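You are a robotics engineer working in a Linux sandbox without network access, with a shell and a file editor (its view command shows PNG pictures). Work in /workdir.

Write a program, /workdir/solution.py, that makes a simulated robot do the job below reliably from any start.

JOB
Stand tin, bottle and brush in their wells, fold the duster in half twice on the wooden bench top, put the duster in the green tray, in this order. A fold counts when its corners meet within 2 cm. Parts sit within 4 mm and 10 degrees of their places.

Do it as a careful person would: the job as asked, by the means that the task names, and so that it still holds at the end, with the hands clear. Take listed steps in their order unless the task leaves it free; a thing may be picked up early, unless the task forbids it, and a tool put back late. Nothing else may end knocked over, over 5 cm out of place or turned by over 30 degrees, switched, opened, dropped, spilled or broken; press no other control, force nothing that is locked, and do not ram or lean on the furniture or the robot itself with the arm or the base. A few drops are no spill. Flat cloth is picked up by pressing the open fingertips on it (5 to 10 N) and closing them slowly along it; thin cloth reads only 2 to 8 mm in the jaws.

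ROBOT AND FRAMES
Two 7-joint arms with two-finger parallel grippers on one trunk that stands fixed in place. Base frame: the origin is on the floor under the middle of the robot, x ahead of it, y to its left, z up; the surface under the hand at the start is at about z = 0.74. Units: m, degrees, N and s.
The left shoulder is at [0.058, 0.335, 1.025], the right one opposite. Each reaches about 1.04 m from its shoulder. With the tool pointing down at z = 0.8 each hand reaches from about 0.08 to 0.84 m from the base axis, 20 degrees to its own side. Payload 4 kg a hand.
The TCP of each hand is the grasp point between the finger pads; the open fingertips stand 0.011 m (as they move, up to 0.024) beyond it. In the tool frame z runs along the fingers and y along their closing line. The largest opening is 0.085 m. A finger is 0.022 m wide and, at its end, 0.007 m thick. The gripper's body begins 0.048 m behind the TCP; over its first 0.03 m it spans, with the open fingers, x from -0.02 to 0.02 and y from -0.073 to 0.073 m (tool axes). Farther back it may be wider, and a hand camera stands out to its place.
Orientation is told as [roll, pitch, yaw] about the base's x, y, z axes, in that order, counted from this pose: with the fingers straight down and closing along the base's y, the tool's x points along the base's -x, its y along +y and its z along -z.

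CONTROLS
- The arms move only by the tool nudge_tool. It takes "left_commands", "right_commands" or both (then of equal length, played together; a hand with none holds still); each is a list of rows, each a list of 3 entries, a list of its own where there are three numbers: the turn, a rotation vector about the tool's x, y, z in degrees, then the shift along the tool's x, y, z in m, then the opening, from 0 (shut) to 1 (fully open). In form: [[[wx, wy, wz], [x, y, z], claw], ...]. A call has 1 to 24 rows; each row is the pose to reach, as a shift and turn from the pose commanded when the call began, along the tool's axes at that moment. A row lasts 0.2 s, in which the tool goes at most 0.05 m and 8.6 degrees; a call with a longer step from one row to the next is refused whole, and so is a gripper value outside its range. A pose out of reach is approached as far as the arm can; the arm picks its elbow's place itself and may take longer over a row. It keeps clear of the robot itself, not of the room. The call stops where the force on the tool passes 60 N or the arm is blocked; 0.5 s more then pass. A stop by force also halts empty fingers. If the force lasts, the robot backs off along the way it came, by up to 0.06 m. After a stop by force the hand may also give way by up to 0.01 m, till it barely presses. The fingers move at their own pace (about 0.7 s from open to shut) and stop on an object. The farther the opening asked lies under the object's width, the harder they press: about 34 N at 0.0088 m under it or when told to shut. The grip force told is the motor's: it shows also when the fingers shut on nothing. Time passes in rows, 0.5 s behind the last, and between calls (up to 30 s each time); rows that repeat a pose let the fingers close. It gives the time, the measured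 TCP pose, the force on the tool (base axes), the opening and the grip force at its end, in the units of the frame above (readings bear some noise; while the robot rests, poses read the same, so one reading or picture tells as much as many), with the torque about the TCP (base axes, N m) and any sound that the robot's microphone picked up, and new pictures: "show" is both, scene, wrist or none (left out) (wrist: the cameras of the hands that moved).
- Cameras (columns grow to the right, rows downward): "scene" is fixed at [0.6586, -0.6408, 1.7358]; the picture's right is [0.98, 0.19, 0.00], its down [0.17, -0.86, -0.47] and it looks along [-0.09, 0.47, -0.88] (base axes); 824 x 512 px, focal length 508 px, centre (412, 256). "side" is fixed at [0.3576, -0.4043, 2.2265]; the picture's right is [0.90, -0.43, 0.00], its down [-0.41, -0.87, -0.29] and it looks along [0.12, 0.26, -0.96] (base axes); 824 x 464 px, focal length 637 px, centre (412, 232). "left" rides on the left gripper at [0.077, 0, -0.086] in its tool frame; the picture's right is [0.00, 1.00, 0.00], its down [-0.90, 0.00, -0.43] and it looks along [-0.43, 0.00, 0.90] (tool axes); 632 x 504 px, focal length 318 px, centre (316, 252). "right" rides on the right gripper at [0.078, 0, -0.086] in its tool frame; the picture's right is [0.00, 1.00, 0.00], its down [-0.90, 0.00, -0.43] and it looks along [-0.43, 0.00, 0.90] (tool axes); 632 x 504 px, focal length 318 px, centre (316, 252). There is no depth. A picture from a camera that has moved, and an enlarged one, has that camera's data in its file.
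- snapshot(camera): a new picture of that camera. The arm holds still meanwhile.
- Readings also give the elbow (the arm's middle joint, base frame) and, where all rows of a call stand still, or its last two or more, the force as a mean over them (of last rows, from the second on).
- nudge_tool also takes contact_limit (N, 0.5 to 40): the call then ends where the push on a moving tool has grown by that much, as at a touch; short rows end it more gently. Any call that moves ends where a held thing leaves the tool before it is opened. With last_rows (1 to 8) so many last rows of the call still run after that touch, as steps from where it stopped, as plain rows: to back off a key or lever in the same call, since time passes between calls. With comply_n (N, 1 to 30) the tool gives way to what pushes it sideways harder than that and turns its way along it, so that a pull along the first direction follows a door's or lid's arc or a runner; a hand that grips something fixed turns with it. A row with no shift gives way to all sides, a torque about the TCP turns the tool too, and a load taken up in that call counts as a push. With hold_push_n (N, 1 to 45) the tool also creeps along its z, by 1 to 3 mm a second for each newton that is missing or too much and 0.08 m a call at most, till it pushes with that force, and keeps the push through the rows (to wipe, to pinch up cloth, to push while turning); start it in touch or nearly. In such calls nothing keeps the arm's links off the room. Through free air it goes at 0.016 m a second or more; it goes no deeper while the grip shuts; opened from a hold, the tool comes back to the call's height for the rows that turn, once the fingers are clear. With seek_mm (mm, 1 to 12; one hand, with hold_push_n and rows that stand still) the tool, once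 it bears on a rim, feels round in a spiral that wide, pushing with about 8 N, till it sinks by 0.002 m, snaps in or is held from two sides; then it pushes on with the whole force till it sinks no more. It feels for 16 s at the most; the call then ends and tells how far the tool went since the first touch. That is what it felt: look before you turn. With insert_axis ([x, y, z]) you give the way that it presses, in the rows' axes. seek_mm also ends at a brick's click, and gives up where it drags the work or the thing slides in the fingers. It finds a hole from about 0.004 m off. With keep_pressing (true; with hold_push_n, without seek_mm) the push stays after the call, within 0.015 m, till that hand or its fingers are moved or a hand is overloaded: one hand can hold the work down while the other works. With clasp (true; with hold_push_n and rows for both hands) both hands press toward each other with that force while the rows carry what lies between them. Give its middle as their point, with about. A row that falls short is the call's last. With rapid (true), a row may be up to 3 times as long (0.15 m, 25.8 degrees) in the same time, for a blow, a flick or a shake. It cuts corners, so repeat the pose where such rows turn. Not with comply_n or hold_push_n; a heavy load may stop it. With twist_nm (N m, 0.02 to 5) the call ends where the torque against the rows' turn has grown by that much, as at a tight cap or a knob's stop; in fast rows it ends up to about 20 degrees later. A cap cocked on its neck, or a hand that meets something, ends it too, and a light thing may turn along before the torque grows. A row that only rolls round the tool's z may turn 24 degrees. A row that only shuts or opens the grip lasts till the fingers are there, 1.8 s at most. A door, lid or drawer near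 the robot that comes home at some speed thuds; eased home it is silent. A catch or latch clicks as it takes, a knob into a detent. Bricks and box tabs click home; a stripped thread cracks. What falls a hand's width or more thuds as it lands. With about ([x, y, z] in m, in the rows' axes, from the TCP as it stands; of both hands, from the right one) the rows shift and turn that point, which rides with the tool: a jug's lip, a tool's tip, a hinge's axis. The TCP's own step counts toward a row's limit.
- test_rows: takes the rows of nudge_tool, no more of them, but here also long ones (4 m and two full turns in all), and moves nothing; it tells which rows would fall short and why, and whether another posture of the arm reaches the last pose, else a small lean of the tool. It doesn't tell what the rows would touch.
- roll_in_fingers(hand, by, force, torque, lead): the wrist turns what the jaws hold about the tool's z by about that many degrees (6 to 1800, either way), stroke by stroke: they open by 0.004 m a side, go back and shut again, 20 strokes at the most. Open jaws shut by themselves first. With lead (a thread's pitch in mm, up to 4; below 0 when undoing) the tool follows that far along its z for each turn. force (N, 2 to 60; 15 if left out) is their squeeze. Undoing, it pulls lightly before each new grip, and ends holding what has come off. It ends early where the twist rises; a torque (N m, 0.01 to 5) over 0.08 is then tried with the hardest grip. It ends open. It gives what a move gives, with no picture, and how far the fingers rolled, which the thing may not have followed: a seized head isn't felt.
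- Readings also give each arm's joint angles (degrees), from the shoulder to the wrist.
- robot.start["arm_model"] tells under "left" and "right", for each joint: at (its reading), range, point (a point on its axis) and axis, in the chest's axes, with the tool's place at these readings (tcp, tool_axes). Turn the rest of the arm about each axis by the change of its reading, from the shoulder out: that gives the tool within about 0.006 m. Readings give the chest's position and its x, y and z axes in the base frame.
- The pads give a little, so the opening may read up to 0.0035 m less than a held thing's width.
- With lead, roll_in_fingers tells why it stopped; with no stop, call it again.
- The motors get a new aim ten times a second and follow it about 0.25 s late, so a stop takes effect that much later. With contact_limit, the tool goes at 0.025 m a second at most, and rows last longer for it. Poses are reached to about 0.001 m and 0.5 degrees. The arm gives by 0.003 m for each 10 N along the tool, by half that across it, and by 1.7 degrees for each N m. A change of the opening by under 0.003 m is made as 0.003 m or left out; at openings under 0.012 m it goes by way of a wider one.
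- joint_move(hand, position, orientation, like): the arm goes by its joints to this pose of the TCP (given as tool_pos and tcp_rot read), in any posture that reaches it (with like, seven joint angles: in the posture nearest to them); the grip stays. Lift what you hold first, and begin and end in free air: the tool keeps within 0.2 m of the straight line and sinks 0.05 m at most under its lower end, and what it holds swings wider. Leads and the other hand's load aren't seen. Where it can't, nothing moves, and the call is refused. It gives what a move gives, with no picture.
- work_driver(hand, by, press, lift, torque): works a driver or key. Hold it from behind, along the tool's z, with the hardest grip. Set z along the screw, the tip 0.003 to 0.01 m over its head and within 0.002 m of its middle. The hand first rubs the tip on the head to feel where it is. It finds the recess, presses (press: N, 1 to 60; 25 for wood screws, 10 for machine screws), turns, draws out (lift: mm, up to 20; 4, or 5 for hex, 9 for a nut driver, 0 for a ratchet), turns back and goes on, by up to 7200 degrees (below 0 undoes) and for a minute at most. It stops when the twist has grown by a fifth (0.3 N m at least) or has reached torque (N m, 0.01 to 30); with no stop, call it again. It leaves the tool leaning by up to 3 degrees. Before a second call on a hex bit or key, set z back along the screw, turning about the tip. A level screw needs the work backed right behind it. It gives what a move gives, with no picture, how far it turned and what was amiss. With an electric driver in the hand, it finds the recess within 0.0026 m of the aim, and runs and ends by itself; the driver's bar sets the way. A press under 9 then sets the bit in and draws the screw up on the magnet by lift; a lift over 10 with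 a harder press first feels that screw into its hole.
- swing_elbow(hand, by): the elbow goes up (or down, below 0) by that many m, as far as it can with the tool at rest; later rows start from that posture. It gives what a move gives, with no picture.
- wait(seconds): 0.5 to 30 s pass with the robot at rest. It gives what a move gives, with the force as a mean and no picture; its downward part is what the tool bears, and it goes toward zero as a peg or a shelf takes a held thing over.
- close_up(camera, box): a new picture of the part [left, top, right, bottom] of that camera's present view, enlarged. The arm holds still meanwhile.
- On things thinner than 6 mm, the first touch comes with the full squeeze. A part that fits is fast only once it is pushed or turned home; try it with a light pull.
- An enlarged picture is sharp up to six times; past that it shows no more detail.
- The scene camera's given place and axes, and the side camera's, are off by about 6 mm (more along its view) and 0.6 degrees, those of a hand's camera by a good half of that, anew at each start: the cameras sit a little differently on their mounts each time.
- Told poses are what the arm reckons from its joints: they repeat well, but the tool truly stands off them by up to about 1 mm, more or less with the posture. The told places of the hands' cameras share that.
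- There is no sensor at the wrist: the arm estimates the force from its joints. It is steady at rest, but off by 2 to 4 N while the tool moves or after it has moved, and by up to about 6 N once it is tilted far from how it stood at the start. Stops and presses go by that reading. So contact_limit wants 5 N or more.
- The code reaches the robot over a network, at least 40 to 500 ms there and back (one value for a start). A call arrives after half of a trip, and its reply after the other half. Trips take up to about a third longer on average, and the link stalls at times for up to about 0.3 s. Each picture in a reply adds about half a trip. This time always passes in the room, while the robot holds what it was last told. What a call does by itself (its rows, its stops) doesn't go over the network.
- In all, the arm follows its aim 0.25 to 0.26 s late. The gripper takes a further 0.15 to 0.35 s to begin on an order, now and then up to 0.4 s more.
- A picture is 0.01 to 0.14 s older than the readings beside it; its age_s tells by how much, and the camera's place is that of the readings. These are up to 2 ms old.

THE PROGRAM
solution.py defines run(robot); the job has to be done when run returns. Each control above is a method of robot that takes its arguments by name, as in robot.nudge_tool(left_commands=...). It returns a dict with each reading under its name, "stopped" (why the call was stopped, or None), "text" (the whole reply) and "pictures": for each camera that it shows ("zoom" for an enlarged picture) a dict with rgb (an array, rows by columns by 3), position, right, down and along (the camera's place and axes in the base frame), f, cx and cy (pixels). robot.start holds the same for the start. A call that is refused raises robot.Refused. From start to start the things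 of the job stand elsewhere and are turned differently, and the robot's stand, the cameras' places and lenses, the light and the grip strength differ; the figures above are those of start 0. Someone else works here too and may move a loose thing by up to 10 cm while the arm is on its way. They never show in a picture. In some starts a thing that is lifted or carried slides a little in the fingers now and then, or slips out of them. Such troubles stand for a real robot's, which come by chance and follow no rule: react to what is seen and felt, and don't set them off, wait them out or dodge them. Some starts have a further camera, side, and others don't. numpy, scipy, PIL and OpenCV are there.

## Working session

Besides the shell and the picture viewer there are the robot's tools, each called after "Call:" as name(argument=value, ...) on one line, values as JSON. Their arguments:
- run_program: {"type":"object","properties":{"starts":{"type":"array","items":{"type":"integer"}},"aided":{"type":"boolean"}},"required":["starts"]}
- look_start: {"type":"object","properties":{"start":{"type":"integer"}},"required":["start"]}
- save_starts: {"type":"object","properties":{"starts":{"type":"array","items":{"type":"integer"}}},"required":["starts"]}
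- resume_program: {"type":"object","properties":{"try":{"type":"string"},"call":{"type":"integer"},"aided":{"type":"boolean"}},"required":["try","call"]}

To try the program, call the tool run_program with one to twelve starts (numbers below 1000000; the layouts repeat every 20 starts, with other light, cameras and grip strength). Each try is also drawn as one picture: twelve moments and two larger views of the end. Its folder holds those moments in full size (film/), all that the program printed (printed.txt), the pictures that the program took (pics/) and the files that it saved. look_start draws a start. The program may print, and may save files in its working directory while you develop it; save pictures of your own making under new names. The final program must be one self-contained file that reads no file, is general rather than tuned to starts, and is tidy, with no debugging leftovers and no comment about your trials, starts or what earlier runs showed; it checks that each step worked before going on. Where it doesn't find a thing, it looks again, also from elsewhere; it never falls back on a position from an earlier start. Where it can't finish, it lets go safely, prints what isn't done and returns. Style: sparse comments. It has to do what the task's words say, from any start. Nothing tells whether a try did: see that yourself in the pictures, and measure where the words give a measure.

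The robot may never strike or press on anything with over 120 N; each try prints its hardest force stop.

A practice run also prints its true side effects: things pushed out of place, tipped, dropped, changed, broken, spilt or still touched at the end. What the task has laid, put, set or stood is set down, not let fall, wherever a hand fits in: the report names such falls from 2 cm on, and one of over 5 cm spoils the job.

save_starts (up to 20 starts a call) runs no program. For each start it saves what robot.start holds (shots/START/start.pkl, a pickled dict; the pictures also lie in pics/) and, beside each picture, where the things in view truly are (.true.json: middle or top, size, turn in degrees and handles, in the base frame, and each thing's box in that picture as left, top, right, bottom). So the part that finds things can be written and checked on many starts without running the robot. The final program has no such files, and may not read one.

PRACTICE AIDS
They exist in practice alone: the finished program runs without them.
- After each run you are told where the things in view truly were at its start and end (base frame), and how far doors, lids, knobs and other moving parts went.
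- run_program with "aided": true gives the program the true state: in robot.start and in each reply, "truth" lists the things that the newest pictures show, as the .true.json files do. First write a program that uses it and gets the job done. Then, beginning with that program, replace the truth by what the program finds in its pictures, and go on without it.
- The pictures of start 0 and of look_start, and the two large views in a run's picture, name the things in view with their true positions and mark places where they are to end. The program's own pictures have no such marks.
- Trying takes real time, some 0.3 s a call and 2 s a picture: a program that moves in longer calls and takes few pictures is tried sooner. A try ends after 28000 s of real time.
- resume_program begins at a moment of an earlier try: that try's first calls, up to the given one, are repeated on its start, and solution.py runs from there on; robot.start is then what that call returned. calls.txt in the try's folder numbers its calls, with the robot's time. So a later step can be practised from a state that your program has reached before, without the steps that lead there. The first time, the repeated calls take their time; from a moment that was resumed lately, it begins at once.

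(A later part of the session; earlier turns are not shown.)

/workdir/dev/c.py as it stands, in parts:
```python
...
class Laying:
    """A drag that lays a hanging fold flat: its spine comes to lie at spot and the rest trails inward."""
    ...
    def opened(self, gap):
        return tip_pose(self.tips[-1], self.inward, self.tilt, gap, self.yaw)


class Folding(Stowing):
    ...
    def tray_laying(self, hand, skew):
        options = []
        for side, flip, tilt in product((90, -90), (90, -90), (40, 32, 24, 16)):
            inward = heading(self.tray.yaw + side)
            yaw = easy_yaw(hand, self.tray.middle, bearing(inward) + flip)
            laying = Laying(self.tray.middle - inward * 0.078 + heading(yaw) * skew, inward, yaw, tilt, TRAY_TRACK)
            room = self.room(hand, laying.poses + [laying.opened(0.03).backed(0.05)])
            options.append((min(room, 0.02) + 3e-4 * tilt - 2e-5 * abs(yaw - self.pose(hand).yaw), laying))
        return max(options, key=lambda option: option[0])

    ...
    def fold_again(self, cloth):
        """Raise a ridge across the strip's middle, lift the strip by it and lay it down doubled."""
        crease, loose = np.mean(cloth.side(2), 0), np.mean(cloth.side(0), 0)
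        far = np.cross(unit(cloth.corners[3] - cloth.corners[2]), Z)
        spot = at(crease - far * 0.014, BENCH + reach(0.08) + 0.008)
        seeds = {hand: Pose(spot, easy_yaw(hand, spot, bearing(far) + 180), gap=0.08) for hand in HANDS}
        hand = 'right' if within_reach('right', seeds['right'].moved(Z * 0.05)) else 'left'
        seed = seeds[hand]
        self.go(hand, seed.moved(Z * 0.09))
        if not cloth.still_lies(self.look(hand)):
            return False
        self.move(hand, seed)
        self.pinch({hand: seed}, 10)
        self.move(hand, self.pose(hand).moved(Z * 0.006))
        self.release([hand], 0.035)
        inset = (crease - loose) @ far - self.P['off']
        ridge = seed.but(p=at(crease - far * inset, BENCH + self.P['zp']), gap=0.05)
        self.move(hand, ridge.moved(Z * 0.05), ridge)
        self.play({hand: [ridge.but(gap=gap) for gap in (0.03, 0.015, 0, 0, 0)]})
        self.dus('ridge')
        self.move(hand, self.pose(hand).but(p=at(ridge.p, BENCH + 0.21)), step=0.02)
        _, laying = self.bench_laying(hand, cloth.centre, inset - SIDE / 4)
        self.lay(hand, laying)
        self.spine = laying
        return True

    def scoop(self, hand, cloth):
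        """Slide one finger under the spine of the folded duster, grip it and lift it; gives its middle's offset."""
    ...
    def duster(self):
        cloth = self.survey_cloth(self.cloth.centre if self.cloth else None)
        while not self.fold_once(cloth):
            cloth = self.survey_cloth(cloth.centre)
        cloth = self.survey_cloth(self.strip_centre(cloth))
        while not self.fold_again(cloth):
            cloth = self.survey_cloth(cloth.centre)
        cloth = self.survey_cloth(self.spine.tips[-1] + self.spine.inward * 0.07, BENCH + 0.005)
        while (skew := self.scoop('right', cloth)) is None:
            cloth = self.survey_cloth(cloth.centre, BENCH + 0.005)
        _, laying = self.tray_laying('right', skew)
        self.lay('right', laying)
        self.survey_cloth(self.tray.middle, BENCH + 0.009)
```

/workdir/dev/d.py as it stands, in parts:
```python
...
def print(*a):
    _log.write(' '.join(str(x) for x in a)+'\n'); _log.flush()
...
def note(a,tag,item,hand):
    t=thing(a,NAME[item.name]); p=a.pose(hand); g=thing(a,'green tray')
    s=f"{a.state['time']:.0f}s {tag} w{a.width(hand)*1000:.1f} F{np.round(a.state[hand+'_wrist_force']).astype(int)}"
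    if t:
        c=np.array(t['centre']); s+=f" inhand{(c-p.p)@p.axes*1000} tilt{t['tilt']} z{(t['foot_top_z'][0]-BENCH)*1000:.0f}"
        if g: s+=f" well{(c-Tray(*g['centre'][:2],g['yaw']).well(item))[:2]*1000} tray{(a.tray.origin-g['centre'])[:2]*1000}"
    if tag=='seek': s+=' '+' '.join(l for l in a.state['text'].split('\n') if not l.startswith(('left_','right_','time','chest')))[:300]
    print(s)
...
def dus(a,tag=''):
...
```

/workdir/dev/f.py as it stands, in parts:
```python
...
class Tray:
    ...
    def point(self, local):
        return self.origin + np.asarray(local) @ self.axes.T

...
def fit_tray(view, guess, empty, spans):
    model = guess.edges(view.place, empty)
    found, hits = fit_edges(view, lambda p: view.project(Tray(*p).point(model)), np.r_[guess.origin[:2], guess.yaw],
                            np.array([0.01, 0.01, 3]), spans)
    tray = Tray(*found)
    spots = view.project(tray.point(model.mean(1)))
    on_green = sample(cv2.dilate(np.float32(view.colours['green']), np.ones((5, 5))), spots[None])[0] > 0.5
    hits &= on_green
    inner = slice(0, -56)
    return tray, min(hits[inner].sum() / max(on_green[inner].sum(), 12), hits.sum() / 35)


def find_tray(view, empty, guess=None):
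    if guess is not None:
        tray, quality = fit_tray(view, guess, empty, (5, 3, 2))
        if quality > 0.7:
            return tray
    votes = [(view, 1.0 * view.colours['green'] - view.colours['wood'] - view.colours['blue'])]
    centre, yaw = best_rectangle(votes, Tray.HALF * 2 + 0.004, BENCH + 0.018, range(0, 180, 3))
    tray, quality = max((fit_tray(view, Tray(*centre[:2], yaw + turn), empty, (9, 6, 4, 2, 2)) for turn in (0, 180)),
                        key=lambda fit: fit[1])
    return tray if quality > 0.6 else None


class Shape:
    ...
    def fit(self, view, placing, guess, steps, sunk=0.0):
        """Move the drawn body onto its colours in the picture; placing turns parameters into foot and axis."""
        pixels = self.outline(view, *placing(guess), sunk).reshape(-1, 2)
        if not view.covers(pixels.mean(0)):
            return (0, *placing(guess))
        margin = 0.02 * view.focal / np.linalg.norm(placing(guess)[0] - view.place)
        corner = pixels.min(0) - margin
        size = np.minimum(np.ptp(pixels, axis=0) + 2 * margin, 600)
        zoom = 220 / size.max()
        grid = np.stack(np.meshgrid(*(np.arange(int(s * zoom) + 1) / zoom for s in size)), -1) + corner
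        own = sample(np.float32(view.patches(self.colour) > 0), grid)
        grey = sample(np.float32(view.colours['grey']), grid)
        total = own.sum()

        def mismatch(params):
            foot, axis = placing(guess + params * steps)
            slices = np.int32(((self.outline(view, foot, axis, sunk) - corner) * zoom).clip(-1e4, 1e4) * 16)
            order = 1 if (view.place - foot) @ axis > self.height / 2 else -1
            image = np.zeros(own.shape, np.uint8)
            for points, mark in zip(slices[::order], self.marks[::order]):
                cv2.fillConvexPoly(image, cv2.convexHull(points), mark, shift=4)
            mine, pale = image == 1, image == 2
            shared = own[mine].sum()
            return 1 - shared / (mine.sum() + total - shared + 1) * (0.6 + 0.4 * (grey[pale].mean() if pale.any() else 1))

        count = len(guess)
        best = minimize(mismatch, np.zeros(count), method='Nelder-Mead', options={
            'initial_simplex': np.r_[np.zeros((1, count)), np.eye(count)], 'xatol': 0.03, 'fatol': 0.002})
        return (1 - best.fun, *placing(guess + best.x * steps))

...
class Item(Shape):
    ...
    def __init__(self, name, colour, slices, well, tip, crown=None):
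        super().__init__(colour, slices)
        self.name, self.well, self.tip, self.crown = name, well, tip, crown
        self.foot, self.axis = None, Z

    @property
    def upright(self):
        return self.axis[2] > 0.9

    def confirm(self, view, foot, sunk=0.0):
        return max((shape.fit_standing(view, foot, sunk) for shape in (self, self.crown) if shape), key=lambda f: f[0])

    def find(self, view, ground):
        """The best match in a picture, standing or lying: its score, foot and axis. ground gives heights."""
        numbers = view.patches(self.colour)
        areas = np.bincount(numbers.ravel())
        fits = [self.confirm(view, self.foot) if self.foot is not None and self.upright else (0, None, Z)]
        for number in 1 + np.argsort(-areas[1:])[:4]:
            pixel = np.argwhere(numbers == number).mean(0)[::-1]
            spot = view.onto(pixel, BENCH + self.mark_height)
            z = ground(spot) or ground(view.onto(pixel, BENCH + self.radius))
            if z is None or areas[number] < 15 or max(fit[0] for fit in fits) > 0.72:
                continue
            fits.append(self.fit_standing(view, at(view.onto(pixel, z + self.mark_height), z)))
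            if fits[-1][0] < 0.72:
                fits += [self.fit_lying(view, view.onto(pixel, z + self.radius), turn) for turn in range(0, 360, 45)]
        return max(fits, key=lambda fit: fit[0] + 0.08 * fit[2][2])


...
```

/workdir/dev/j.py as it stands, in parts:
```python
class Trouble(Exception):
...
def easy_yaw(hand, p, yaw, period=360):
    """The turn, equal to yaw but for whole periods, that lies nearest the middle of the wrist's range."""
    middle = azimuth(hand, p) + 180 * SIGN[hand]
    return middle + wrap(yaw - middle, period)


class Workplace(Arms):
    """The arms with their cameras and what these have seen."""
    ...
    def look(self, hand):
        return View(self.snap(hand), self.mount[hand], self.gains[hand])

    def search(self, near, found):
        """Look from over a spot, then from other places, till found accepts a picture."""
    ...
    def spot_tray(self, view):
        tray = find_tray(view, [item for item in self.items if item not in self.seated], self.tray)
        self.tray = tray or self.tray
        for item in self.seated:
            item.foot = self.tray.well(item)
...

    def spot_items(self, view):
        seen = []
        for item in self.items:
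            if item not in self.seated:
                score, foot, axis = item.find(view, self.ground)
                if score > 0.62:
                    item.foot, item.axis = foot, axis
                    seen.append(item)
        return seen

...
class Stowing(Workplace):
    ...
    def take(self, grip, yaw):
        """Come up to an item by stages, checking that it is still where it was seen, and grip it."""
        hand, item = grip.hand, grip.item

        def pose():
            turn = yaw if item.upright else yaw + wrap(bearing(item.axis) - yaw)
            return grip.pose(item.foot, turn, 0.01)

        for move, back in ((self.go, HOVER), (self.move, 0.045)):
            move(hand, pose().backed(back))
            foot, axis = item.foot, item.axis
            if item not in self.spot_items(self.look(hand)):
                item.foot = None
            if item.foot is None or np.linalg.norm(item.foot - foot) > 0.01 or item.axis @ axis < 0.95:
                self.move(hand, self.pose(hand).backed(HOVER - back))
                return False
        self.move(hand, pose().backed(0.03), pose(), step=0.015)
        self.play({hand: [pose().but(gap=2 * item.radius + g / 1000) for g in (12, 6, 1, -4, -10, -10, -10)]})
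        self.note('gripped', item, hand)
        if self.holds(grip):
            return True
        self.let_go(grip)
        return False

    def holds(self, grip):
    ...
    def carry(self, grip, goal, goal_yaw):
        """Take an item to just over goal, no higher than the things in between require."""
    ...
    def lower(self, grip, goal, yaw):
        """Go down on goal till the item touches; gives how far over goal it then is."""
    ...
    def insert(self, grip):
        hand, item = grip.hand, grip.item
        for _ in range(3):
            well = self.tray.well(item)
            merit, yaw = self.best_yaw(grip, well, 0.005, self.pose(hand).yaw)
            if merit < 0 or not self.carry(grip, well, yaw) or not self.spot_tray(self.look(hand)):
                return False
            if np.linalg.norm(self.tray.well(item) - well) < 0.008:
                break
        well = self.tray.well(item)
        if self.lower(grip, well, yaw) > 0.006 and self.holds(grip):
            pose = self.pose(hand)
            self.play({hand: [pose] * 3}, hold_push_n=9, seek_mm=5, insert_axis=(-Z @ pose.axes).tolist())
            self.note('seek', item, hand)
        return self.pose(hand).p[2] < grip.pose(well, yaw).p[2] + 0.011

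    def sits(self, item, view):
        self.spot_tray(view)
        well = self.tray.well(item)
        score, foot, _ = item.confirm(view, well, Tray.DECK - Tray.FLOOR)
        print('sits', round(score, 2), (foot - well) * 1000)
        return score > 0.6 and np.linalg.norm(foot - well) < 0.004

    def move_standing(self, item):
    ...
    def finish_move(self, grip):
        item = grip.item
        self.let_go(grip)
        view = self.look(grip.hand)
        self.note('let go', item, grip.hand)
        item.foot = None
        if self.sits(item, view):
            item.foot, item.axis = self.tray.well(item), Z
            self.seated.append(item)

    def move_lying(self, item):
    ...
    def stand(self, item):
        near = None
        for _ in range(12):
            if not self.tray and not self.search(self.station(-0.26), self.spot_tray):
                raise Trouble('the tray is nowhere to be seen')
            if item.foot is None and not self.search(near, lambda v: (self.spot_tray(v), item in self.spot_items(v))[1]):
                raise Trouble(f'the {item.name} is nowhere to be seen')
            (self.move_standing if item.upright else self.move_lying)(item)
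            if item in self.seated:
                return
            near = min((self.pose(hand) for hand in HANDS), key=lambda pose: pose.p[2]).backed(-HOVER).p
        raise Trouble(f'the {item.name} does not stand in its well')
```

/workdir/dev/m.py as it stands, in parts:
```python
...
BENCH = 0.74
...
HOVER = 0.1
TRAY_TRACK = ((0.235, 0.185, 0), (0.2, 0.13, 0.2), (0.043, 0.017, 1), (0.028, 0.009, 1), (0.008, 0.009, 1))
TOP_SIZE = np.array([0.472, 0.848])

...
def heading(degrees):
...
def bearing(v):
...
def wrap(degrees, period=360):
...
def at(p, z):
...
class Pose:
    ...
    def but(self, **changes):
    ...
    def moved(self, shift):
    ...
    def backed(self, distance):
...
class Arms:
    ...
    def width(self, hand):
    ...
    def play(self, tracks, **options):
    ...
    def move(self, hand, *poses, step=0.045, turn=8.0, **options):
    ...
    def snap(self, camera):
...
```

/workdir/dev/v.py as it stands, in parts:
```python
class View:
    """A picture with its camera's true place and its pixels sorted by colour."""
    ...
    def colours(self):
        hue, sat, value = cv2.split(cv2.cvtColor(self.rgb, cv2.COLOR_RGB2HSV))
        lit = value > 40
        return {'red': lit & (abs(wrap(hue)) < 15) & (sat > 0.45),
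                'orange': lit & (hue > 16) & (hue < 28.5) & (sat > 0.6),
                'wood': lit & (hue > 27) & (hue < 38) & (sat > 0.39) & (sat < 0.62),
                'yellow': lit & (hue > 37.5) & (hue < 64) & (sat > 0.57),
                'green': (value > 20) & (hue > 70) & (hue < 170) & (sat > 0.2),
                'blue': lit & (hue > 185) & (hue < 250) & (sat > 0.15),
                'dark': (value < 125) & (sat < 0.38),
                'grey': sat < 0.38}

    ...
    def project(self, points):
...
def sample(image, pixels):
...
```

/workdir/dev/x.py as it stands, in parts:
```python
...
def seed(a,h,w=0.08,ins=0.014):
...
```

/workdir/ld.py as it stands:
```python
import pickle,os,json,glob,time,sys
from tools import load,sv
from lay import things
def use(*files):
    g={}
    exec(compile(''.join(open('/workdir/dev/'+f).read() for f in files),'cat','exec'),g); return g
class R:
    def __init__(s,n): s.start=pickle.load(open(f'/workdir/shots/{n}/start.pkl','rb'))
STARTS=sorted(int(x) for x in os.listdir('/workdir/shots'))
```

```bash
cd /workdir && python3 - <<'E'
import re
def sub(f,a,b,n=1):
    s=open(f).read(); assert s.count(a)>=1,(f,a); open(f,'w').write(s.replace(a,b))
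sub('dev/v.py',"""        lit = value > 40
        return {'red': lit & (abs(wrap(hue)) < 15) & (sat > 0.45),
                'orange': lit & (hue > 16) & (hue < 28.5) & (sat > 0.6),""","""        lit = value > 40
        green = (value > 20) & (hue > 70) & (hue < 170) & (sat > 0.2)
        grey = (sat < 0.38) & ~green
        return {'red': lit & (abs(wrap(hue)) < 15) & (sat > 0.45),
                'orange': lit & (hue > 16) & (hue < np.where(sat > 0.68, 33, 28.5)) & (sat > 0.6),""")
sub('dev/v.py',"""                'green': (value > 20) & (hue > 70) & (hue < 170) & (sat > 0.2),
                'blue': lit & (hue > 185) & (hue < 250) & (sat > 0.15),
                'dark': (value < 125) & (sat < 0.38),
                'grey': sat < 0.38}""","""                'blue': lit & (hue > 185) & (hue < 250) & (sat > 0.15),
                'glare': (value > 150) & (grey | (abs(wrap(hue)) < 24)),
                'dark': grey & (value < 125), 'green': green, 'grey': grey}""")
sub('dev/f.py',"""    tray = Tray(*found)
    spots = view.project(tray.point(model.mean(1)))
    on_green = sample(cv2.dilate(np.float32(view.colours['green']), np.ones((5, 5))), spots[None])[0] > 0.5
    hits &= on_green
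    inner = slice(0, -56)
    return tray, min(hits[inner].sum() / max(on_green[inner].sum(), 12), hits.sum() / 35)


def find_tray(view, empty, guess=None):
    if guess is not None:
        tray, quality = fit_tray(view, guess, empty, (5, 3, 2))
        if quality > 0.7:
            return tray
""","""    tray = Tray(*found)
    spots = view.project(tray.point(model.mean(1)))[None]
    on_green = sample(cv2.dilate(np.float32(view.colours['green']), np.ones((5, 5))), spots)[0] > 0.5
    on_wood = sample(np.float32(view.colours['wood']), spots)[0] > 0.5
    hits &= on_green
    ways = (model[:, 1] - model[:, 0])[hits]
    lengthwise = abs(ways[:, 0]) > abs(ways[:, 1])
    agreement = hits.sum() / max((on_green | on_wood).sum(), 12) * (min(lengthwise.sum(), (~lengthwise).sum()) > 2)
    inner = slice(0, -56)
    return tray, min(hits[inner].sum() / max(on_green[inner].sum(), 12), hits.sum() / 35), agreement


def find_tray(view, empty, guess=None):
    if guess is not None:
        tray, quality, agreement = fit_tray(view, guess, empty, (7, 4, 2, 2))
        if max(quality, agreement) > 0.65:
            return tray
""")
sub('dev/f.py',"""    tray, quality = max((fit_tray(view, Tray(*centre[:2], yaw + turn), empty, (9, 6, 4, 2, 2)) for turn in (0, 180)),
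                        key=lambda fit: fit[1])""","""    fits = [fit_tray(view, Tray(*centre[:2], yaw + turn), empty, (9, 6, 4, 2, 2)) for turn in (0, 180)]
    tray, quality, _ = max(fits, key=lambda fit: fit[1])""")
sub('dev/f.py',"""        total = own.sum()
""","""        lit = np.maximum(own, 0.8 * sample(np.float32(view.colours['glare']), grid)) if self.colour == 'red' else own
        total = own.sum()
""")
sub('dev/f.py',"""            return 1 - shared / (mine.sum() + total - shared + 1) * (0.6 + 0.4 * (grey[pale].mean() if pale.any() else 1))""",
"""            overlap = min(lit[mine].sum(), 5 * shared) / (mine.sum() + total - shared + 1)
            return 1 - overlap * (0.6 + 0.4 * (grey[pale].mean() if pale.any() else 1))""")
sub('dev/f.py',"""            pixel = np.argwhere(numbers == number).mean(0)[::-1]
""","""            if areas[number] < 15 or max(fit[0] for fit in fits) > 0.72:
                break
            pixel = np.argwhere(numbers == number).mean(0)[::-1]
""")
sub('dev/f.py',"if z is None or areas[number] < 15 or max(fit[0] for fit in fits) > 0.72:","if z is None:")
sub('dev/f.py',"""        self.foot, self.axis = None, Z

""","""        self.foot, self.axis = None, Z

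    def distance(self, points):
        along = (points - self.foot) @ self.axis
        across = np.linalg.norm(points - self.foot - along[:, None] * self.axis, axis=1)
        beside = across[:, None] - self.rings[..., 0].max(1)
        beyond = np.maximum(along[:, None] - self.rings[..., 2].max(1), -along[:, None])
        return np.hypot(np.maximum(beside, 0), np.maximum(beyond, 0)).min(1)

""")
sub('dev/j.py',"""        for item in self.items:
            if item is not skip and item.foot is not None:
                along = (centres - item.foot) @ item.axis
                across = np.linalg.norm(centres - item.foot - along[:, None] * item.axis, axis=1) - item.radius
                beyond = np.maximum(along - item.height, -along)
                gaps.append(np.hypot(np.maximum(across, 0), np.maximum(beyond, 0)))
""","""        gaps += [item.distance(centres) for item in self.items if item is not skip and item.foot is not None]
""")
sub('dev/j.py',"""            if merit < 0 or not self.carry(grip, well, yaw) or not self.spot_tray(self.look(hand)):
                return False
            if np.linalg.norm(self.tray.well(item) - well) < 0.008:
                break
        well = self.tray.well(item)
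        if self.lower(grip, well, yaw) > 0.006 and self.holds(grip):
            pose = self.pose(hand)
            self.play({hand: [pose] * 3}, hold_push_n=9, seek_mm=5, insert_axis=(-Z @ pose.axes).tolist())
            self.note('seek', item, hand)
        return self.pose(hand).p[2] < grip.pose(well, yaw).p[2] + 0.011

    def sits(self, item, view):
        self.spot_tray(view)
        well = self.tray.well(item)
        score, foot, _ = item.confirm(view, well, Tray.DECK - Tray.FLOOR)
        print('sits', round(score, 2), (foot - well) * 1000)
        return score > 0.6 and np.linalg.norm(foot - well) < 0.004
""","""            if merit < -0.003 or not self.carry(grip, well, yaw):
                return False
            if not self.spot_tray(self.look(hand)):
                self.move(hand, self.pose(hand).moved(Z * 0.1))
                if not self.spot_tray(self.look(hand)):
                    return False
            elif np.linalg.norm(self.tray.well(item) - well) < 0.008:
                return self.seat(grip, self.tray.well(item), yaw)
        return False

    def seat(self, grip, well, yaw):
        hand, home = grip.hand, grip.pose(well, yaw)
        if self.lower(grip, well, yaw) > 0.003 and self.holds(grip):
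            self.move(hand, home.moved(-Z * 0.003), step=0.004, contact_limit=6)
            self.note('again', grip.item, hand)
        if self.pose(hand).p[2] > home.p[2] + 0.011 and self.holds(grip):
            self.play({hand: [self.pose(hand)] * 3}, hold_push_n=9, seek_mm=5, insert_axis=(-Z @ home.axes).tolist())
            self.note('seek', grip.item, hand)
        return self.pose(hand).p[2] < home.p[2] + 0.013

    def sits(self, item, view):
        well = self.tray.well(item)
        score, foot, _ = item.confirm(view, well, Tray.DECK - Tray.FLOOR)
        print('sits', round(score, 2), (foot - well) * 1000)
        return score > 0.55 and np.linalg.norm(foot - well) < 0.004

    def locate(self, item, view):
        \"\"\"Whether a picture shows the item, be it in its well or elsewhere.\"\"\"
        if self.spot_tray(view) and self.sits(item, view):
            item.foot, item.axis = self.tray.well(item), Z
            self.seated.append(item)
        return item in self.seated or item in self.spot_items(view)
""")
sub('dev/j.py',"""        view = self.look(grip.hand)
        self.note('let go', item, grip.hand)
        item.foot = None
        if self.sits(item, view):
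            item.foot, item.axis = self.tray.well(item), Z
            self.seated.append(item)
""","""        item.foot = None
        self.locate(item, self.look(grip.hand))
        self.note('let go', item, grip.hand)
""")
sub('dev/j.py',"""            if item.foot is None and not self.search(near, lambda v: (self.spot_tray(v), item in self.spot_items(v))[1]):
                raise Trouble(f'the {item.name} is nowhere to be seen')
            (self.move_standing if item.upright else self.move_lying)(item)
            if item in self.seated:
                return
""","""            if item.foot is None and not self.search(near, lambda view: self.locate(item, view)):
                raise Trouble(f'the {item.name} is nowhere to be seen')
            if item in self.seated:
                return
            (self.move_standing if item.upright else self.move_lying)(item)
""")
E
cat t12.py
```

```text
from ld import *
globals().update(use('m.py','v.py','f.py','j.py','c.py'))
NAME={'tin':'polish tin','bottle':'oil bottle','brush':'track brush'}
np.set_printoptions(precision=2,suppress=True,linewidth=200)
for s in range(20):
    a=Folding(R(s)); T=things(s); g=T['green tray']; a.tray=Tray(*g['centre'][:2],g['yaw']); b=np.array(T['wooden bench top']['top'][:2]); a.low,a.high=b-TOP_SIZE/2,b+TOP_SIZE/2
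    a.P=dict(track=((0.31,0.185,0.7),(0.29,0.16,0.7),(0.2,0.115,0.7),(0.043,0.018,1),(0.028,0.01,1),(0.008,0.01,1)))
    for it in a.items: it.foot=a.tray.well(it)
    c=Cloth(np.array(T['duster']['own_corners']),BENCH); t=time.time(); sc=a.strip_centre(c)
    h='right' if within_reach('right',Pose(sc+[.065,0,.07],-180)) else 'left'
    m,l=a.bench_laying(h,sc,0.03); m2,l2=a.tray_laying('right',0.02)
    print(s,c.centre[:2],sc[:2],h,round(m,3),l and (l.tips[-1][:2],round(bearing(l.inward))),'|',round(m2-3e-4*l2.tilt,3),round(bearing(l2.inward)),round(l2.yaw),l2.tilt,round(time.time()-t,1))
```

```bash
cd /workdir && python3 - <<'E'
def sub(f,a,b,n=1):
    s=open(f).read(); assert s.count(a)>=1,(f,a); open(f,'w').write(s.replace(a,b))
sub('dev/m.py',"TRAY_TRACK = ((0.235, 0.185, 0), (0.2, 0.13, 0.2), (0.043, 0.017, 1), (0.028, 0.009, 1), (0.008, 0.009, 1))\n","")
sub('dev/c.py',"""        for side, flip, tilt in product((90, -90), (90, -90), (40, 32, 24, 16)):
            inward = heading(self.tray.yaw + side)
            yaw = easy_yaw(hand, self.tray.middle, bearing(inward) + flip)
            laying = Laying(self.tray.middle - inward * 0.078 + heading(yaw) * skew, inward, yaw, tilt, TRAY_TRACK)
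            room = self.room(hand, laying.poses + [laying.opened(0.03).backed(0.05)])
            options.append((min(room, 0.02) + 3e-4 * tilt - 2e-5 * abs(yaw - self.pose(hand).yaw), laying))
""","""        for side, flip, tilt, start, end in product((90, -90, 180), (90, -90), (40, 32, 24, 16, 8), (0.235, 0.21),
                                                    (0.078, 0.068)):
            inward = heading(self.tray.yaw + side)
            yaw = easy_yaw(hand, self.tray.middle, bearing(inward) + flip)
            track = ((start, 0.185, 0.5), (start - 0.03, 0.13, 0.5), (0.043, 0.017, 1), (0.028, 0.009, 1), (0.008, 0.009, 1))
            laying = Laying(self.tray.middle - inward * end + heading(yaw) * skew, inward, yaw, tilt, track)
            room = self.room(hand, laying.poses + [laying.opened(0.03).backed(0.05)])
            options.append((min(room, 0.012) + 2e-4 * tilt + 0.2 * (start + end) - 1e-5 * abs(yaw - self.pose(hand).yaw), laying))
            laying.info=(round(room,4),side,flip,tilt,start,end)
""")
sub('t12.py',"round(m2-3e-4*l2.tilt,3),round(bearing(l2.inward)),round(l2.yaw),l2.tilt","l2.info,round(bearing(l2.inward)),round(l2.yaw)")
E
python3 t12.py
```

```text
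0 [0.59 0.01] [0.53 0.03] right 0.024 (array([0.52, 0.01]), 90) | (np.float64(0.0781), 90, 90, 32, 0.235, 0.078) 92 -178 0.4
1 [0.44 0.06] [0.48 0.03] right 0.025 (array([0.49, 0.04]), 90) | (np.float64(0.0405), 90, 90, 32, 0.235, 0.078) 78 -192 0.5
2 [0.44 0.01] [0.48 0.03] right 0.025 (array([0.49, 0.04]), 90) | (np.float64(0.0571), -90, 90, 32, 0.235, 0.078) 85 -185 0.5
3 [0.51 0.08] [0.48 0.03] right 0.025 (array([0.49, 0.04]), 90) | (np.float64(0.0263), 90, 90, 40, 0.235, 0.078) 78 -192 0.6
4 [0.54 0.06] [0.48 0.03] right 0.025 (array([0.49, 0.04]), 90) | (np.float64(0.0305), 90, 90, 40, 0.235, 0.078) 77 -193 0.5
5 [0.45 0.21] [0.48 0.16] right 0.023 (array([0.43, 0.1 ]), 90) | (np.float64(0.009), 180, 90, 8, 0.235, 0.068) 93 -177 0.4
6 [0.54 0.06] [0.48 0.09] right 0.024 (array([0.46, 0.07]), 90) | (np.float64(0.0095), -90, -90, 32, 0.235, 0.078) -9 -99 0.4
7 [0.49 0.16] [0.48 0.14] right 0.024 (array([0.43, 0.1 ]), 90) | (np.float64(0.0567), -90, -90, 32, 0.235, 0.078) -62 -152 0.5
8 [0.44 0.11] [0.48 0.11] right 0.024 (array([0.43, 0.1 ]), 90) | (np.float64(0.0567), -90, -90, 32, 0.235, 0.078) -57 -147 0.5
9 [ 0.49 -0.04] [0.48 0.03] right 0.024 (array([0.49, 0.01]), 90) | (np.float64(0.0568), -90, -90, 40, 0.235, 0.078) -73 -163 0.5
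10 [0.49 0.11] [0.48 0.12] right 0.024 (array([0.43, 0.1 ]), 90) | (np.float64(0.0521), 90, -90, 40, 0.235, 0.078) -25 -115 0.4
11 [0.54 0.11] [0.48 0.09] right 0.024 (array([0.46, 0.07]), 90) | (np.float64(0.0338), 90, 90, 40, 0.235, 0.078) 65 -205 0.4
12 [0.55 0.07] [0.48 0.06] right 0.025 (array([0.46, 0.07]), 90) | (np.float64(0.0589), 90, 90, 40, 0.235, 0.078) 79 -191 0.5
13 [0.53 0.09] [0.48 0.06] right 0.025 (array([0.46, 0.07]), 90) | (np.float64(0.0449), -90, -90, 24, 0.235, 0.078) -12 -102 0.5
14 [0.42 0.02] [0.48 0.03] right 0.025 (array([0.49, 0.04]), 90) | (np.float64(0.0554), 90, 90, 24, 0.235, 0.078) 93 -177 0.5
15 [0.41 0.11] [0.48 0.13] right 0.024 (array([0.43, 0.1 ]), 90) | (np.float64(0.0588), 90, 90, 24, 0.235, 0.078) 106 -164 0.5
16 [ 0.51 -0.06] [0.48 0.03] right 0.024 (array([0.49, 0.01]), 90) | (np.float64(0.0311), 90, 90, 32, 0.235, 0.078) 83 -187 0.6
17 [0.54 0.06] [0.48 0.06] right 0.025 (array([0.46, 0.07]), 90) | (np.float64(0.0508), 90, 90, 40, 0.235, 0.078) 69 -201 0.6
18 [0.54 0.01] [0.48 0.03] right 0.025 (array([0.49, 0.04]), 90) | (np.float64(0.0242), -90, 90, 40, 0.235, 0.078) 60 -210 0.6
19 [0.52 0.05] [0.48 0.03] right 0.025 (array([0.49, 0.04]), 90) | (np.float64(0.0371), 90, 90, 24, 0.235, 0.078) 98 -172 0.6
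```

```bash
cd /workdir && python3 - <<'E'
def sub(f,a,b,n=1):
    s=open(f).read(); assert s.count(a)>=1,(f,a); open(f,'w').write(s.replace(a,b))
sub('dev/c.py',"""        ridge = seed.but(p=at(crease - far * inset, BENCH + self.P['zp']), gap=0.05)
        self.move(hand, ridge.moved(Z * 0.05), ridge)
        self.play({hand: [ridge.but(gap=gap) for gap in (0.03, 0.015, 0, 0, 0)]})
        self.dus('ridge')
""","""        ridge = seed.but(p=at(crease - far * inset, BENCH + self.P['zp']), gap=0.05)
        self.move(hand, ridge.moved(Z * 0.05))
        self.look(hand)
        for depth in (0, 0.003, 0.005):
            self.move(hand, ridge.moved(-Z * depth), step=0.03)
            self.play({hand: [ridge.moved(-Z * depth).but(gap=gap) for gap in (0.03, 0.015, 0, 0, 0)]})
            self.dus('ridge')
            if self.width(hand) > 0.0032 or depth > 0.004:
                break
            self.play({hand: [ridge] * 4})
""")
sub('dev/c.py',"""        _, laying = self.tray_laying('right', skew)
""","""        _, laying = self.tray_laying('right', skew)
        print(laying.info)
""")
open('dev/d.py','a').write('''
import pickle
_look=Workplace.look
def look(a,hand):
    pic=a.snap(hand)
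    if 'truth' in a.state:
        d={k:v for k,v in pic.items() if k!='rgb'}; d['jpg']=cv2.imencode('.png',pic['rgb'])[1]
        a.dump=getattr(a,'dump',0)+1
        pickle.dump(dict(pic=d,mount=a.mount[hand],gains=a.gains[hand],truth=a.state['truth'],hand=hand,time=a.state['time'],seated=[i.name for i in a.seated],width=a.width(hand),
          tray=a.tray and (*a.tray.origin[:2],a.tray.yaw),low=a.low,high=a.high),open('look%03d.pkl'%a.dump,'wb'))
    return View(pic,a.mount[hand],a.gains[hand])
Workplace.look=look
''')
E
./mk.sh dev/m.py dev/v.py dev/f.py dev/j.py dev/c.py dev/d.py dev/r2.py; python3 t10.py | tail -12
```

```text
8 left brush missed 0.47 [354.65 122.86]
11 right tin 0.82 [2.93 4.5 ] [0. 0. 1.] [597.22 365.06] False
19 right brush 0.81 [-4.88 -5.61] [0.66 0.75 0.  ] [609.79 379.24] False
122 right tin 0.51 [  9.48 -12.14] [-0.97  0.23  0.  ] [618.91 298.53] False
124 right bottle 0.57 [ 65.96 145.72] [ 0. -1.  0.] [568.78 399.35] False
138 right tin 0.72 [ -4.55 -21.3 ] [-0.03  1.    0.  ] [619.61 371.96] False
bench 40 [0.52 1.3 ] [1.75 1.52] [-4. -1.]
tray 40 [-0.22 -0.04  0.13  0.99] [0.8  0.73 0.31 0.02] [-1.96 -1.73 -0.54  0.9 ]
tin 41 [0.1  0.22 0.85] [0.96 0.57 0.06] [-2.11 -1.3   0.73]
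bottle 41 [0.67 0.48 0.81] [1.3  1.05 0.05] [-2.55 -1.08  0.71]
brush 44 [0.05 0.27 0.85] [0.92 0.73 0.05] [-1.95 -2.17  0.7 ]
[0.06 0.53 0.23]
```

Call:
run_program(starts=[140,165,166,153,170,178,175,176], aided=true)

```text
start 140: the program ran to its end; ended at 7 s after 3 calls; force stops 0; side effects: none; picture: runs/020_start140/film.png
truly, at the start (base frame, m): green tray middle [0.648, -0.282, 0.752], turned 2.0 degrees; polish tin middle [0.59, 0.267, 0.758], turned 67.0 degrees; oil bottle middle [0.762, 0.12, 0.789], turned -82.0 degrees; track brush middle [0.734, 0.186, 0.783], turned 8.0 degrees; duster middle [0.59, 0.01, 0.742], its own corners [[0.415, 0.15, 0.741], [0.448, -0.161, 0.741], [0.765, -0.126, 0.742], [0.729, 0.17, 0.741]], 98% lying open; wooden bench top top [0.612, -0.075, 0.74], turned 90.0 degrees; green tray top [0.608, -0.283, 0.744], turned 2.0 degrees; guide block middle [0.595, 0.405, 0.751], turned -90.0 degrees
truly, at the end (base frame, m): green tray middle [0.648, -0.282, 0.752], turned 2.0 degrees; polish tin middle [0.59, 0.267, 0.758], turned 67.0 degrees; oil bottle middle [0.762, 0.12, 0.789], turned -82.0 degrees; track brush middle [0.734, 0.186, 0.783], turned 8.0 degrees; duster middle [0.59, 0.01, 0.742], its own corners [[0.415, 0.15, 0.741], [0.448, -0.161, 0.741], [0.765, -0.126, 0.742], [0.729, 0.17, 0.741]], 98% lying open; wooden bench top top [0.612, -0.075, 0.74], turned 90.0 degrees; green tray top [0.608, -0.283, 0.744], turned 2.0 degrees; guide block middle [0.595, 0.405, 0.751], turned -90.0 degrees; guide block middle [0.665, 0.405, 0.751], turned -90.0 degrees; rivet carton middle [0.61, -0.56, 0.748], turned 0.0 degrees; roller carton middle [0.475, -0.56, 0.75], turned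 0.0 degrees; sash stile middle [0.665, 0.48, 0.8], turned -180.0 degrees

start 165: the program ran to its end; ended at 296 s after 156 calls; force stops 0; side effects: none; picture: runs/020_start165/film.png
truly, at the start (base frame, m): green tray middle [0.556, -0.173, 0.752], turned -87.0 degrees; polish tin middle [0.538, 0.388, 0.759], turned 87.0 degrees; oil bottle middle [0.658, 0.427, 0.789], turned 164.0 degrees; track brush middle [0.648, 0.346, 0.783], turned -78.0 degrees; duster middle [0.446, 0.209, 0.742], its own corners [[0.263, 0.336, 0.741], [0.317, 0.027, 0.741], [0.631, 0.085, 0.742], [0.577, 0.377, 0.741]], 98% lying open; wooden bench top top [0.461, 0.075, 0.74], turned 90.0 degrees; green tray top [0.554, -0.133, 0.744], turned -87.0 degrees; guide block middle [0.445, 0.555, 0.751], turned -90.0 degrees; guide block middle [0.515, 0.555, 0.751], turned -90.0 degrees; sash stile middle [0.515, 0.63, 0.8], turned -180.0 degrees; rivet carton middle [0.46, -0.41, 0.748], turned 0.0 degrees
truly, at the end (base frame, m): green tray middle [0.557, -0.173, 0.752], turned -87.0 degrees; polish tin middle [0.501, -0.278, 0.762], turned 75.0 degrees; oil bottle middle [0.573, -0.275, 0.793], turned 170.0 degrees; track brush middle [0.632, -0.271, 0.787], turned 27.0 degrees; duster middle [0.541, -0.055, 0.755], its own corners [[0.45, -0.117, 0.776], [0.466, -0.078, 0.745], [0.546, 0.109, 0.742], [0.539, 0.077, 0.744]], 39% lying open; wooden bench top top [0.461, 0.075, 0.74], turned 90.0 degrees; green tray top [0.555, -0.133, 0.744], turned -87.0 degrees; guide block middle [0.445, 0.555, 0.751], turned -90.0 degrees; sash roller middle [0.42, 0.64, 0.758], turned -90.0 degrees; sash stile middle [0.515, 0.63, 0.8], turned -180.0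 degrees; dust seal middle [0.34, 0.725, 0.752], turned -90.0 degrees; guide block middle [0.515, 0.555, 0.751], turned -90.0 degrees; sash stile middle [0.515, 0.715, 0.8], turned -180.0 degrees; rivet carton middle [0.46, -0.41, 0.748], turned 0.0 degrees
truly, parts that move: brown card box inner wall turns from 90 (shut) to 0 (open) degrees: -0 at the start, -0 to -0 on the way, -0 at the end; brown card box right front ear turns from 90 (shut) to 0 (open) degrees: -0 at the start, -0 to -0 on the way, -0 at the end; brown card box wall top turns from 90 (shut) to 0 (open) degrees: -0 at the start, -0 to -0 on the way, -0 at the end; brown card box front wall turns from 90 (shut) to 0 (open) degrees: -0 at the start, -0 to -0 on the way, -0 at the end; brown card box right side turns from 90 (shut) to 0 (open) degrees: 0 at the start, 0 to 0 on the way, 0 at the end; brown card box left front ear turns from 90 (shut) to 0 (open) degrees: -0 at the start, -0 to -0 on the way, -0 at the end

start 166: the program ran to its end; ended at 209 s after 109 calls; force stops 0; side effects: none; picture: runs/020_start166/film.png
truly, at the start (base frame, m): green tray middle [0.604, -0.266, 0.752], turned 81.0 degrees; polish tin middle [0.722, 0.236, 0.758], turned 105.0 degrees; oil bottle middle [0.44, 0.272, 0.789], turned -83.0 degrees; track brush middle [0.608, 0.289, 0.783], turned 14.0 degrees; duster middle [0.54, 0.06, 0.742], its own corners [[0.365, 0.199, 0.741], [0.398, -0.111, 0.741], [0.715, -0.076, 0.742], [0.679, 0.22, 0.741]], 98% lying open; wooden bench top top [0.562, -0.025, 0.74], turned 90.0 degrees; green tray top [0.598, -0.306, 0.744], turned 81.0 degrees; guide block middle [0.545, 0.455, 0.751], turned -90.0 degrees; guide block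 middle [0.615, 0.455, 0.751], turned -90.0 degrees; sash stile middle [0.615, 0.53, 0.8], turned -180.0 degrees; rivet carton middle [0.56, -0.51, 0.748], turned 0.0 degrees; sash roller middle [0.52, 0.54, 0.758], turned -90.0 degrees; roller carton middle [0.425, -0.51, 0.75], turned 0.0 degrees
truly, at the end (base frame, m): green tray middle [0.604, -0.266, 0.752], turned 81.0 degrees; polish tin middle [0.682, -0.176, 0.762], turned 157.0 degrees; oil bottle middle [0.611, -0.164, 0.793], turned -99.0 degrees; track brush middle [0.552, -0.155, 0.787], turned 7.0 degrees; duster middle [0.601, -0.306, 0.752], its own corners [[0.514, -0.372, 0.748], [0.521, -0.336, 0.745], [0.51, -0.359, 0.746], [0.512, -0.356, 0.749]], 25% lying open; wooden bench top top [0.562, -0.025, 0.74], turned 90.0 degrees; green tray top [0.598, -0.306, 0.744], turned 81.0 degrees; guide block middle [0.545, 0.455, 0.751], turned -90.0 degrees; sash stile middle [0.615, 0.53, 0.8], turned -180.0 degrees; guide block middle [0.615, 0.455, 0.751], turned -90.0 degrees; rivet carton middle [0.56, -0.51, 0.748], turned 0.0 degrees; roller carton middle [0.425, -0.51, 0.75], turned 0.0 degrees
truly, parts that move: brown card box inner wall turns from 90 (shut) to 0 (open) degrees: -0 at the start, -0 to -0 on the way, -0 at the end

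start 153: the program ran to its end; ended at 7 s after 3 calls; force stops 0; side effects: none; picture: runs/020_start153/film.png
truly, at the start (base frame, m): green tray middle [0.567, -0.299, 0.752], turned 78.0 degrees; polish tin middle [0.674, 0.293, 0.758], turned 12.0 degrees; oil bottle middle [0.547, 0.247, 0.79], turned -115.0 degrees; track brush middle [0.611, 0.325, 0.783], turned -131.0 degrees; duster middle [0.528, 0.087, 0.742], its own corners [[0.355, 0.224, 0.741], [0.388, -0.082, 0.741], [0.701, -0.049, 0.742], [0.669, 0.243, 0.741]], 96% lying open; wooden bench top top [0.562, -0.025, 0.74], turned 90.0 degrees; green tray top [0.559, -0.338, 0.744], turned 78.0 degrees; guide block middle [0.545, 0.455, 0.751], turned -90.0 degrees; guide block middle [0.615, 0.455, 0.751], turned -90.0 degrees; sash stile middle [0.615, 0.53, 0.8], turned -180.0 degrees; sash roller middle [0.52, 0.54, 0.758], turned -90.0 degrees; sash stile middle [0.615, 0.615, 0.8], turned -180.0 degrees; sash roller middle [0.52, 0.625, 0.758], turned -90.0 degrees; rivet carton middle [0.56, -0.51, 0.748], turned 0.0 degrees; roller carton middle [0.425, -0.51, 0.75], turned 0.0 degrees
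truly, at the end (base frame, m): green tray middle [0.567, -0.299, 0.752], turned 78.0 degrees; polish tin middle [0.674, 0.293, 0.758], turned 12.0 degrees; oil bottle middle [0.547, 0.247, 0.79], turned -115.0 degrees; track brush middle [0.611, 0.325, 0.783], turned -131.0 degrees; duster middle [0.528, 0.087, 0.742], its own corners [[0.355, 0.224, 0.741], [0.388, -0.082, 0.741], [0.701, -0.049, 0.742], [0.669, 0.243, 0.741]], 96% lying open; wooden bench top top [0.562, -0.025, 0.74], turned 90.0 degrees; green tray top [0.559, -0.338, 0.744], turned 78.0 degrees; guide block middle [0.545, 0.455, 0.751], turned -90.0 degrees; guide block middle [0.615, 0.455, 0.751], turned -90.0 degrees; rivet carton middle [0.56, -0.51, 0.748], turned 0.0 degrees; roller carton middle [0.425, -0.51, 0.75], turned 0.0 degrees; sash stile middle [0.615, 0.53, 0.8], turned -180.0 degrees

start 170: the program ran to its end; ended at 7 s after 3 calls; force stops 0; side effects: none; picture: runs/020_start170/film.png
truly, at the start (base frame, m): green tray middle [0.505, -0.244, 0.752], turned -115.0 degrees; polish tin middle [0.597, 0.314, 0.758], turned -12.0 degrees; oil bottle middle [0.414, 0.282, 0.789], turned 178.0 degrees; track brush middle [0.536, 0.379, 0.783], turned -32.0 degrees; duster middle [0.49, 0.11, 0.742], its own corners [[0.315, 0.249, 0.741], [0.348, -0.061, 0.741], [0.665, -0.026, 0.742], [0.63, 0.269, 0.741]], 98% lying open; wooden bench top top [0.511, 0.025, 0.74], turned 90.0 degrees; green tray top [0.522, -0.208, 0.744], turned -115.0 degrees; guide block middle [0.495, 0.505, 0.751], turned -90.0 degrees; guide block middle [0.565, 0.505, 0.751], turned -90.0 degrees; rivet carton middle [0.51, -0.46, 0.748], turned 0.0 degrees; sash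 stile middle [0.565, 0.58, 0.8], turned -180.0 degrees; roller carton middle [0.375, -0.46, 0.75], turned 0.0 degrees; sash roller middle [0.47, 0.59, 0.758], turned -90.0 degrees
truly, at the end (base frame, m): green tray middle [0.505, -0.244, 0.752], turned -115.0 degrees; polish tin middle [0.597, 0.314, 0.758], turned -12.0 degrees; oil bottle middle [0.414, 0.282, 0.789], turned 178.0 degrees; track brush middle [0.536, 0.379, 0.783], turned -32.0 degrees; duster middle [0.49, 0.11, 0.742], its own corners [[0.315, 0.249, 0.741], [0.348, -0.061, 0.741], [0.665, -0.026, 0.742], [0.63, 0.269, 0.741]], 98% lying open; wooden bench top top [0.511, 0.025, 0.74], turned 90.0 degrees; green tray top [0.522, -0.208, 0.744], turned -115.0 degrees; guide block middle [0.495, 0.505, 0.751], turned -90.0 degrees; guide block middle [0.565, 0.505, 0.751], turned -90.0 degrees; rivet carton middle [0.51, -0.46, 0.748], turned 0.0 degrees; roller carton middle [0.375, -0.46, 0.75], turned 0.0 degrees; sash stile middle [0.565, 0.58, 0.8], turned -180.0 degrees

start 178: the program ran to its end; ended at 181 s after 92 calls; force stops 0; side effects: none; picture: runs/020_start178/film.png
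truly, at the start (base frame, m): green tray middle [0.589, -0.331, 0.752], turned 150.0 degrees; polish tin middle [0.755, 0.189, 0.758], turned -116.0 degrees; oil bottle middle [0.536, 0.246, 0.789], turned -117.0 degrees; track brush middle [0.731, 0.028, 0.783], turned -98.0 degrees; duster middle [0.54, 0.01, 0.742], its own corners [[0.365, 0.149, 0.741], [0.398, -0.161, 0.741], [0.715, -0.126, 0.742], [0.679, 0.17, 0.741]], 98% lying open; wooden bench top top [0.562, -0.075, 0.74], turned 90.0 degrees; green tray top [0.624, -0.351, 0.744], turned 150.0 degrees; guide block middle [0.545, 0.405, 0.751], turned -90.0 degrees; guide block middle [0.615, 0.405, 0.751], turned -90.0 degrees; sash stile middle [0.615, 0.48, 0.8], turned -180.0 degrees; roller carton middle [0.425, -0.56, 0.75], turned 0.0 degrees; sash roller middle [0.52, 0.49, 0.758], turned -90.0 degrees; rivet carton middle [0.56, -0.56, 0.748], turned 0.0 degrees
truly, at the end (base frame, m): green tray middle [0.589, -0.33, 0.752], turned 150.0 degrees; polish tin middle [0.532, -0.224, 0.762], turned -140.0 degrees; oil bottle middle [0.495, -0.286, 0.793], turned -124.0 degrees; track brush middle [0.466, -0.339, 0.787], turned -64.0 degrees; duster middle [0.485, 0.031, 0.742], its own corners [[0.407, 0.191, 0.742], [0.408, -0.128, 0.742], [0.412, -0.13, 0.741], [0.416, 0.188, 0.741]], 50% lying open; wooden bench top top [0.562, -0.075, 0.74], turned 90.0 degrees; green tray top [0.623, -0.35, 0.744], turned 150.0 degrees; dust seal middle [0.44, 0.575, 0.752], turned -90.0 degrees; sash roller middle [0.52, 0.575, 0.758], turned -90.0 degrees; sash roller middle [0.52, 0.49, 0.758], turned -90.0 degrees; roller rail middle [0.405, 0.775, 0.762], turned -90.0 degrees; sash stile middle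 [0.615, 0.565, 0.8], turned -180.0 degrees; sash stile middle [0.615, 0.48, 0.8], turned -180.0 degrees; guide block middle [0.545, 0.405, 0.751], turned -90.0 degrees; guide block middle [0.615, 0.405, 0.751], turned -90.0 degrees
truly, parts that move: brown card box inner wall turns from 90 (shut) to 0 (open) degrees: -0 at the start, -0 to -0 on the way, -0 at the end; brown card box wall top turns from 90 (shut) to 0 (open) degrees: -0 at the start, -0 to -0 on the way, -0 at the end; brown card box front wall turns from 90 (shut) to 0 (open) degrees: -0 at the start, -0 to -0 on the way, -0 at the end; brown card box left front ear turns from 90 (shut) to 0 (open) degrees: -0 at the start, -0 to -0 on the way, -0 at the end; brown card box right front ear turns from 90 (shut) to 0 (open) degrees: -0 at the start, -0 to -0 on the way, -0 at the end; brown card box right side turns from 90 (shut) to 0 (open) degrees: 0 at the start, 0 to 0 on the way, 0 at the end

start 175: the program ran to its end; ended at 7 s after 3 calls; force stops 0; side effects: none; picture: runs/020_start175/film.png
truly, at the start (base frame, m): green tray middle [0.416, -0.207, 0.752], turned 16.0 degrees; polish tin middle [0.652, 0.248, 0.758], turned -96.0 degrees; oil bottle middle [0.379, 0.351, 0.789], turned 154.0 degrees; track brush middle [0.467, 0.287, 0.783], turned -165.0 degrees; duster middle [0.416, 0.105, 0.742], its own corners [[0.233, 0.234, 0.741], [0.285, -0.075, 0.741], [0.599, -0.02, 0.742], [0.545, 0.273, 0.741]], 98% lying open; wooden bench top top [0.462, 0.025, 0.74], turned 90.0 degrees; green tray top [0.377, -0.218, 0.744], turned 16.0 degrees; guide block middle [0.515, 0.505, 0.751], turned -90.0 degrees; sash stile middle [0.515, 0.58, 0.8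], turned -180.0 degrees; guide block middle [0.445, 0.505, 0.751], turned -90.0 degrees; sash roller middle [0.42, 0.59, 0.758], turned -90.0 degrees; sash stile middle [0.515, 0.665, 0.8], turned -180.0 degrees; sash roller middle [0.42, 0.675, 0.758], turned -90.0 degrees
truly, at the end (base frame, m): green tray middle [0.416, -0.207, 0.752], turned 16.0 degrees; polish tin middle [0.652, 0.248, 0.758], turned -96.0 degrees; oil bottle middle [0.379, 0.351, 0.789], turned 154.0 degrees; track brush middle [0.467, 0.287, 0.783], turned -165.0 degrees; duster middle [0.416, 0.105, 0.742], its own corners [[0.233, 0.234, 0.741], [0.285, -0.075, 0.741], [0.599, -0.02, 0.742], [0.545, 0.273, 0.741]], 98% lying open; wooden bench top top [0.462, 0.025, 0.74], turned 90.0 degrees; green tray top [0.377, -0.218, 0.744], turned 16.0 degrees; guide block middle [0.445, 0.505, 0.751], turned -90.0 degrees; guide block middle [0.515, 0.505, 0.751], turned -90.0 degrees; rivet carton middle [0.46, -0.46, 0.748], turned 0.0 degrees; roller carton middle [0.325, -0.46, 0.75], turned 0.0 degrees; sash stile middle [0.515, 0.58, 0.8], turned -180.0 degrees

start 176: the program ran to its end; ended at 7 s after 3 calls; force stops 0; side effects: none; picture: runs/020_start176/film.png
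truly, at the start (base frame, m): green tray middle [0.56, -0.395, 0.752], turned -7.0 degrees; polish tin middle [0.482, 0.17, 0.758], turned 33.0 degrees; oil bottle middle [0.736, -0.04, 0.789], turned -109.0 degrees; track brush middle [0.69, 0.156, 0.783], turned -106.0 degrees; duster middle [0.515, -0.06, 0.742], its own corners [[0.331, 0.067, 0.741], [0.386, -0.241, 0.741], [0.699, -0.183, 0.742], [0.643, 0.11, 0.741]], 98% lying open; wooden bench top top [0.562, -0.125, 0.74], turned 90.0 degrees; green tray top [0.521, -0.39, 0.744], turned -7.0 degrees; rivet carton middle [0.56, -0.61, 0.748], turned 0.0 degrees; guide block middle [0.545, 0.355, 0.751], turned -90.0 degrees; roller carton middle [0.425, -0.61, 0.75], turned 0.0 degrees; guide block middle [0.615, 0.355, 0.751], turned -90.0 degrees; sash stile middle [0.615, 0.43, 0.8], turned -180.0 degrees; sash roller middle [0.52, 0.44, 0.758], turned -90.0 degrees; brown card box inner wall middle [0.515, -0.721, 0.741], turned to -0.0 degrees (shut 90.0, open 0.0); brown card box wall top middle [0.515, -0.75, 0.741], turned to -0.0 degrees (shut 90.0, open 0.0); sash stile middle [0.615, 0.515, 0.8], turned -180.0 degrees
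truly, at the end (base frame, m): green tray middle [0.56, -0.395, 0.752], turned -7.0 degrees; polish tin middle [0.482, 0.17, 0.758], turned 33.0 degrees; oil bottle middle [0.736, -0.04, 0.789], turned -109.0 degrees; track brush middle [0.69, 0.156, 0.783], turned -106.0 degrees; duster middle [0.515, -0.06, 0.742], its own corners [[0.331, 0.067, 0.741], [0.386, -0.241, 0.741], [0.699, -0.183, 0.742], [0.643, 0.11, 0.741]], 98% lying open; wooden bench top top [0.562, -0.125, 0.74], turned 90.0 degrees; green tray top [0.521, -0.39, 0.744], turned -7.0 degrees; guide block middle [0.545, 0.355, 0.751], turned -90.0 degrees; rivet carton middle [0.56, -0.61, 0.748], turned 0.0 degrees; guide block middle [0.615, 0.355, 0.751], turned -90.0 degrees; roller carton middle [0.425, -0.61, 0.75], turned 0.0 degrees; sash stile middle [0.615, 0.43, 0.8], turned -180.0 degrees
truly, parts that move: brown card box inner wall turns from 90 (shut) to 0 (open) degrees: -0 at the start, -0 to -0 on the way, -0 at the end; brown card box wall top turns from 90 (shut) to 0 (open) degrees: -0 at the start, -0 to -0 on the way, -0 at the end
```

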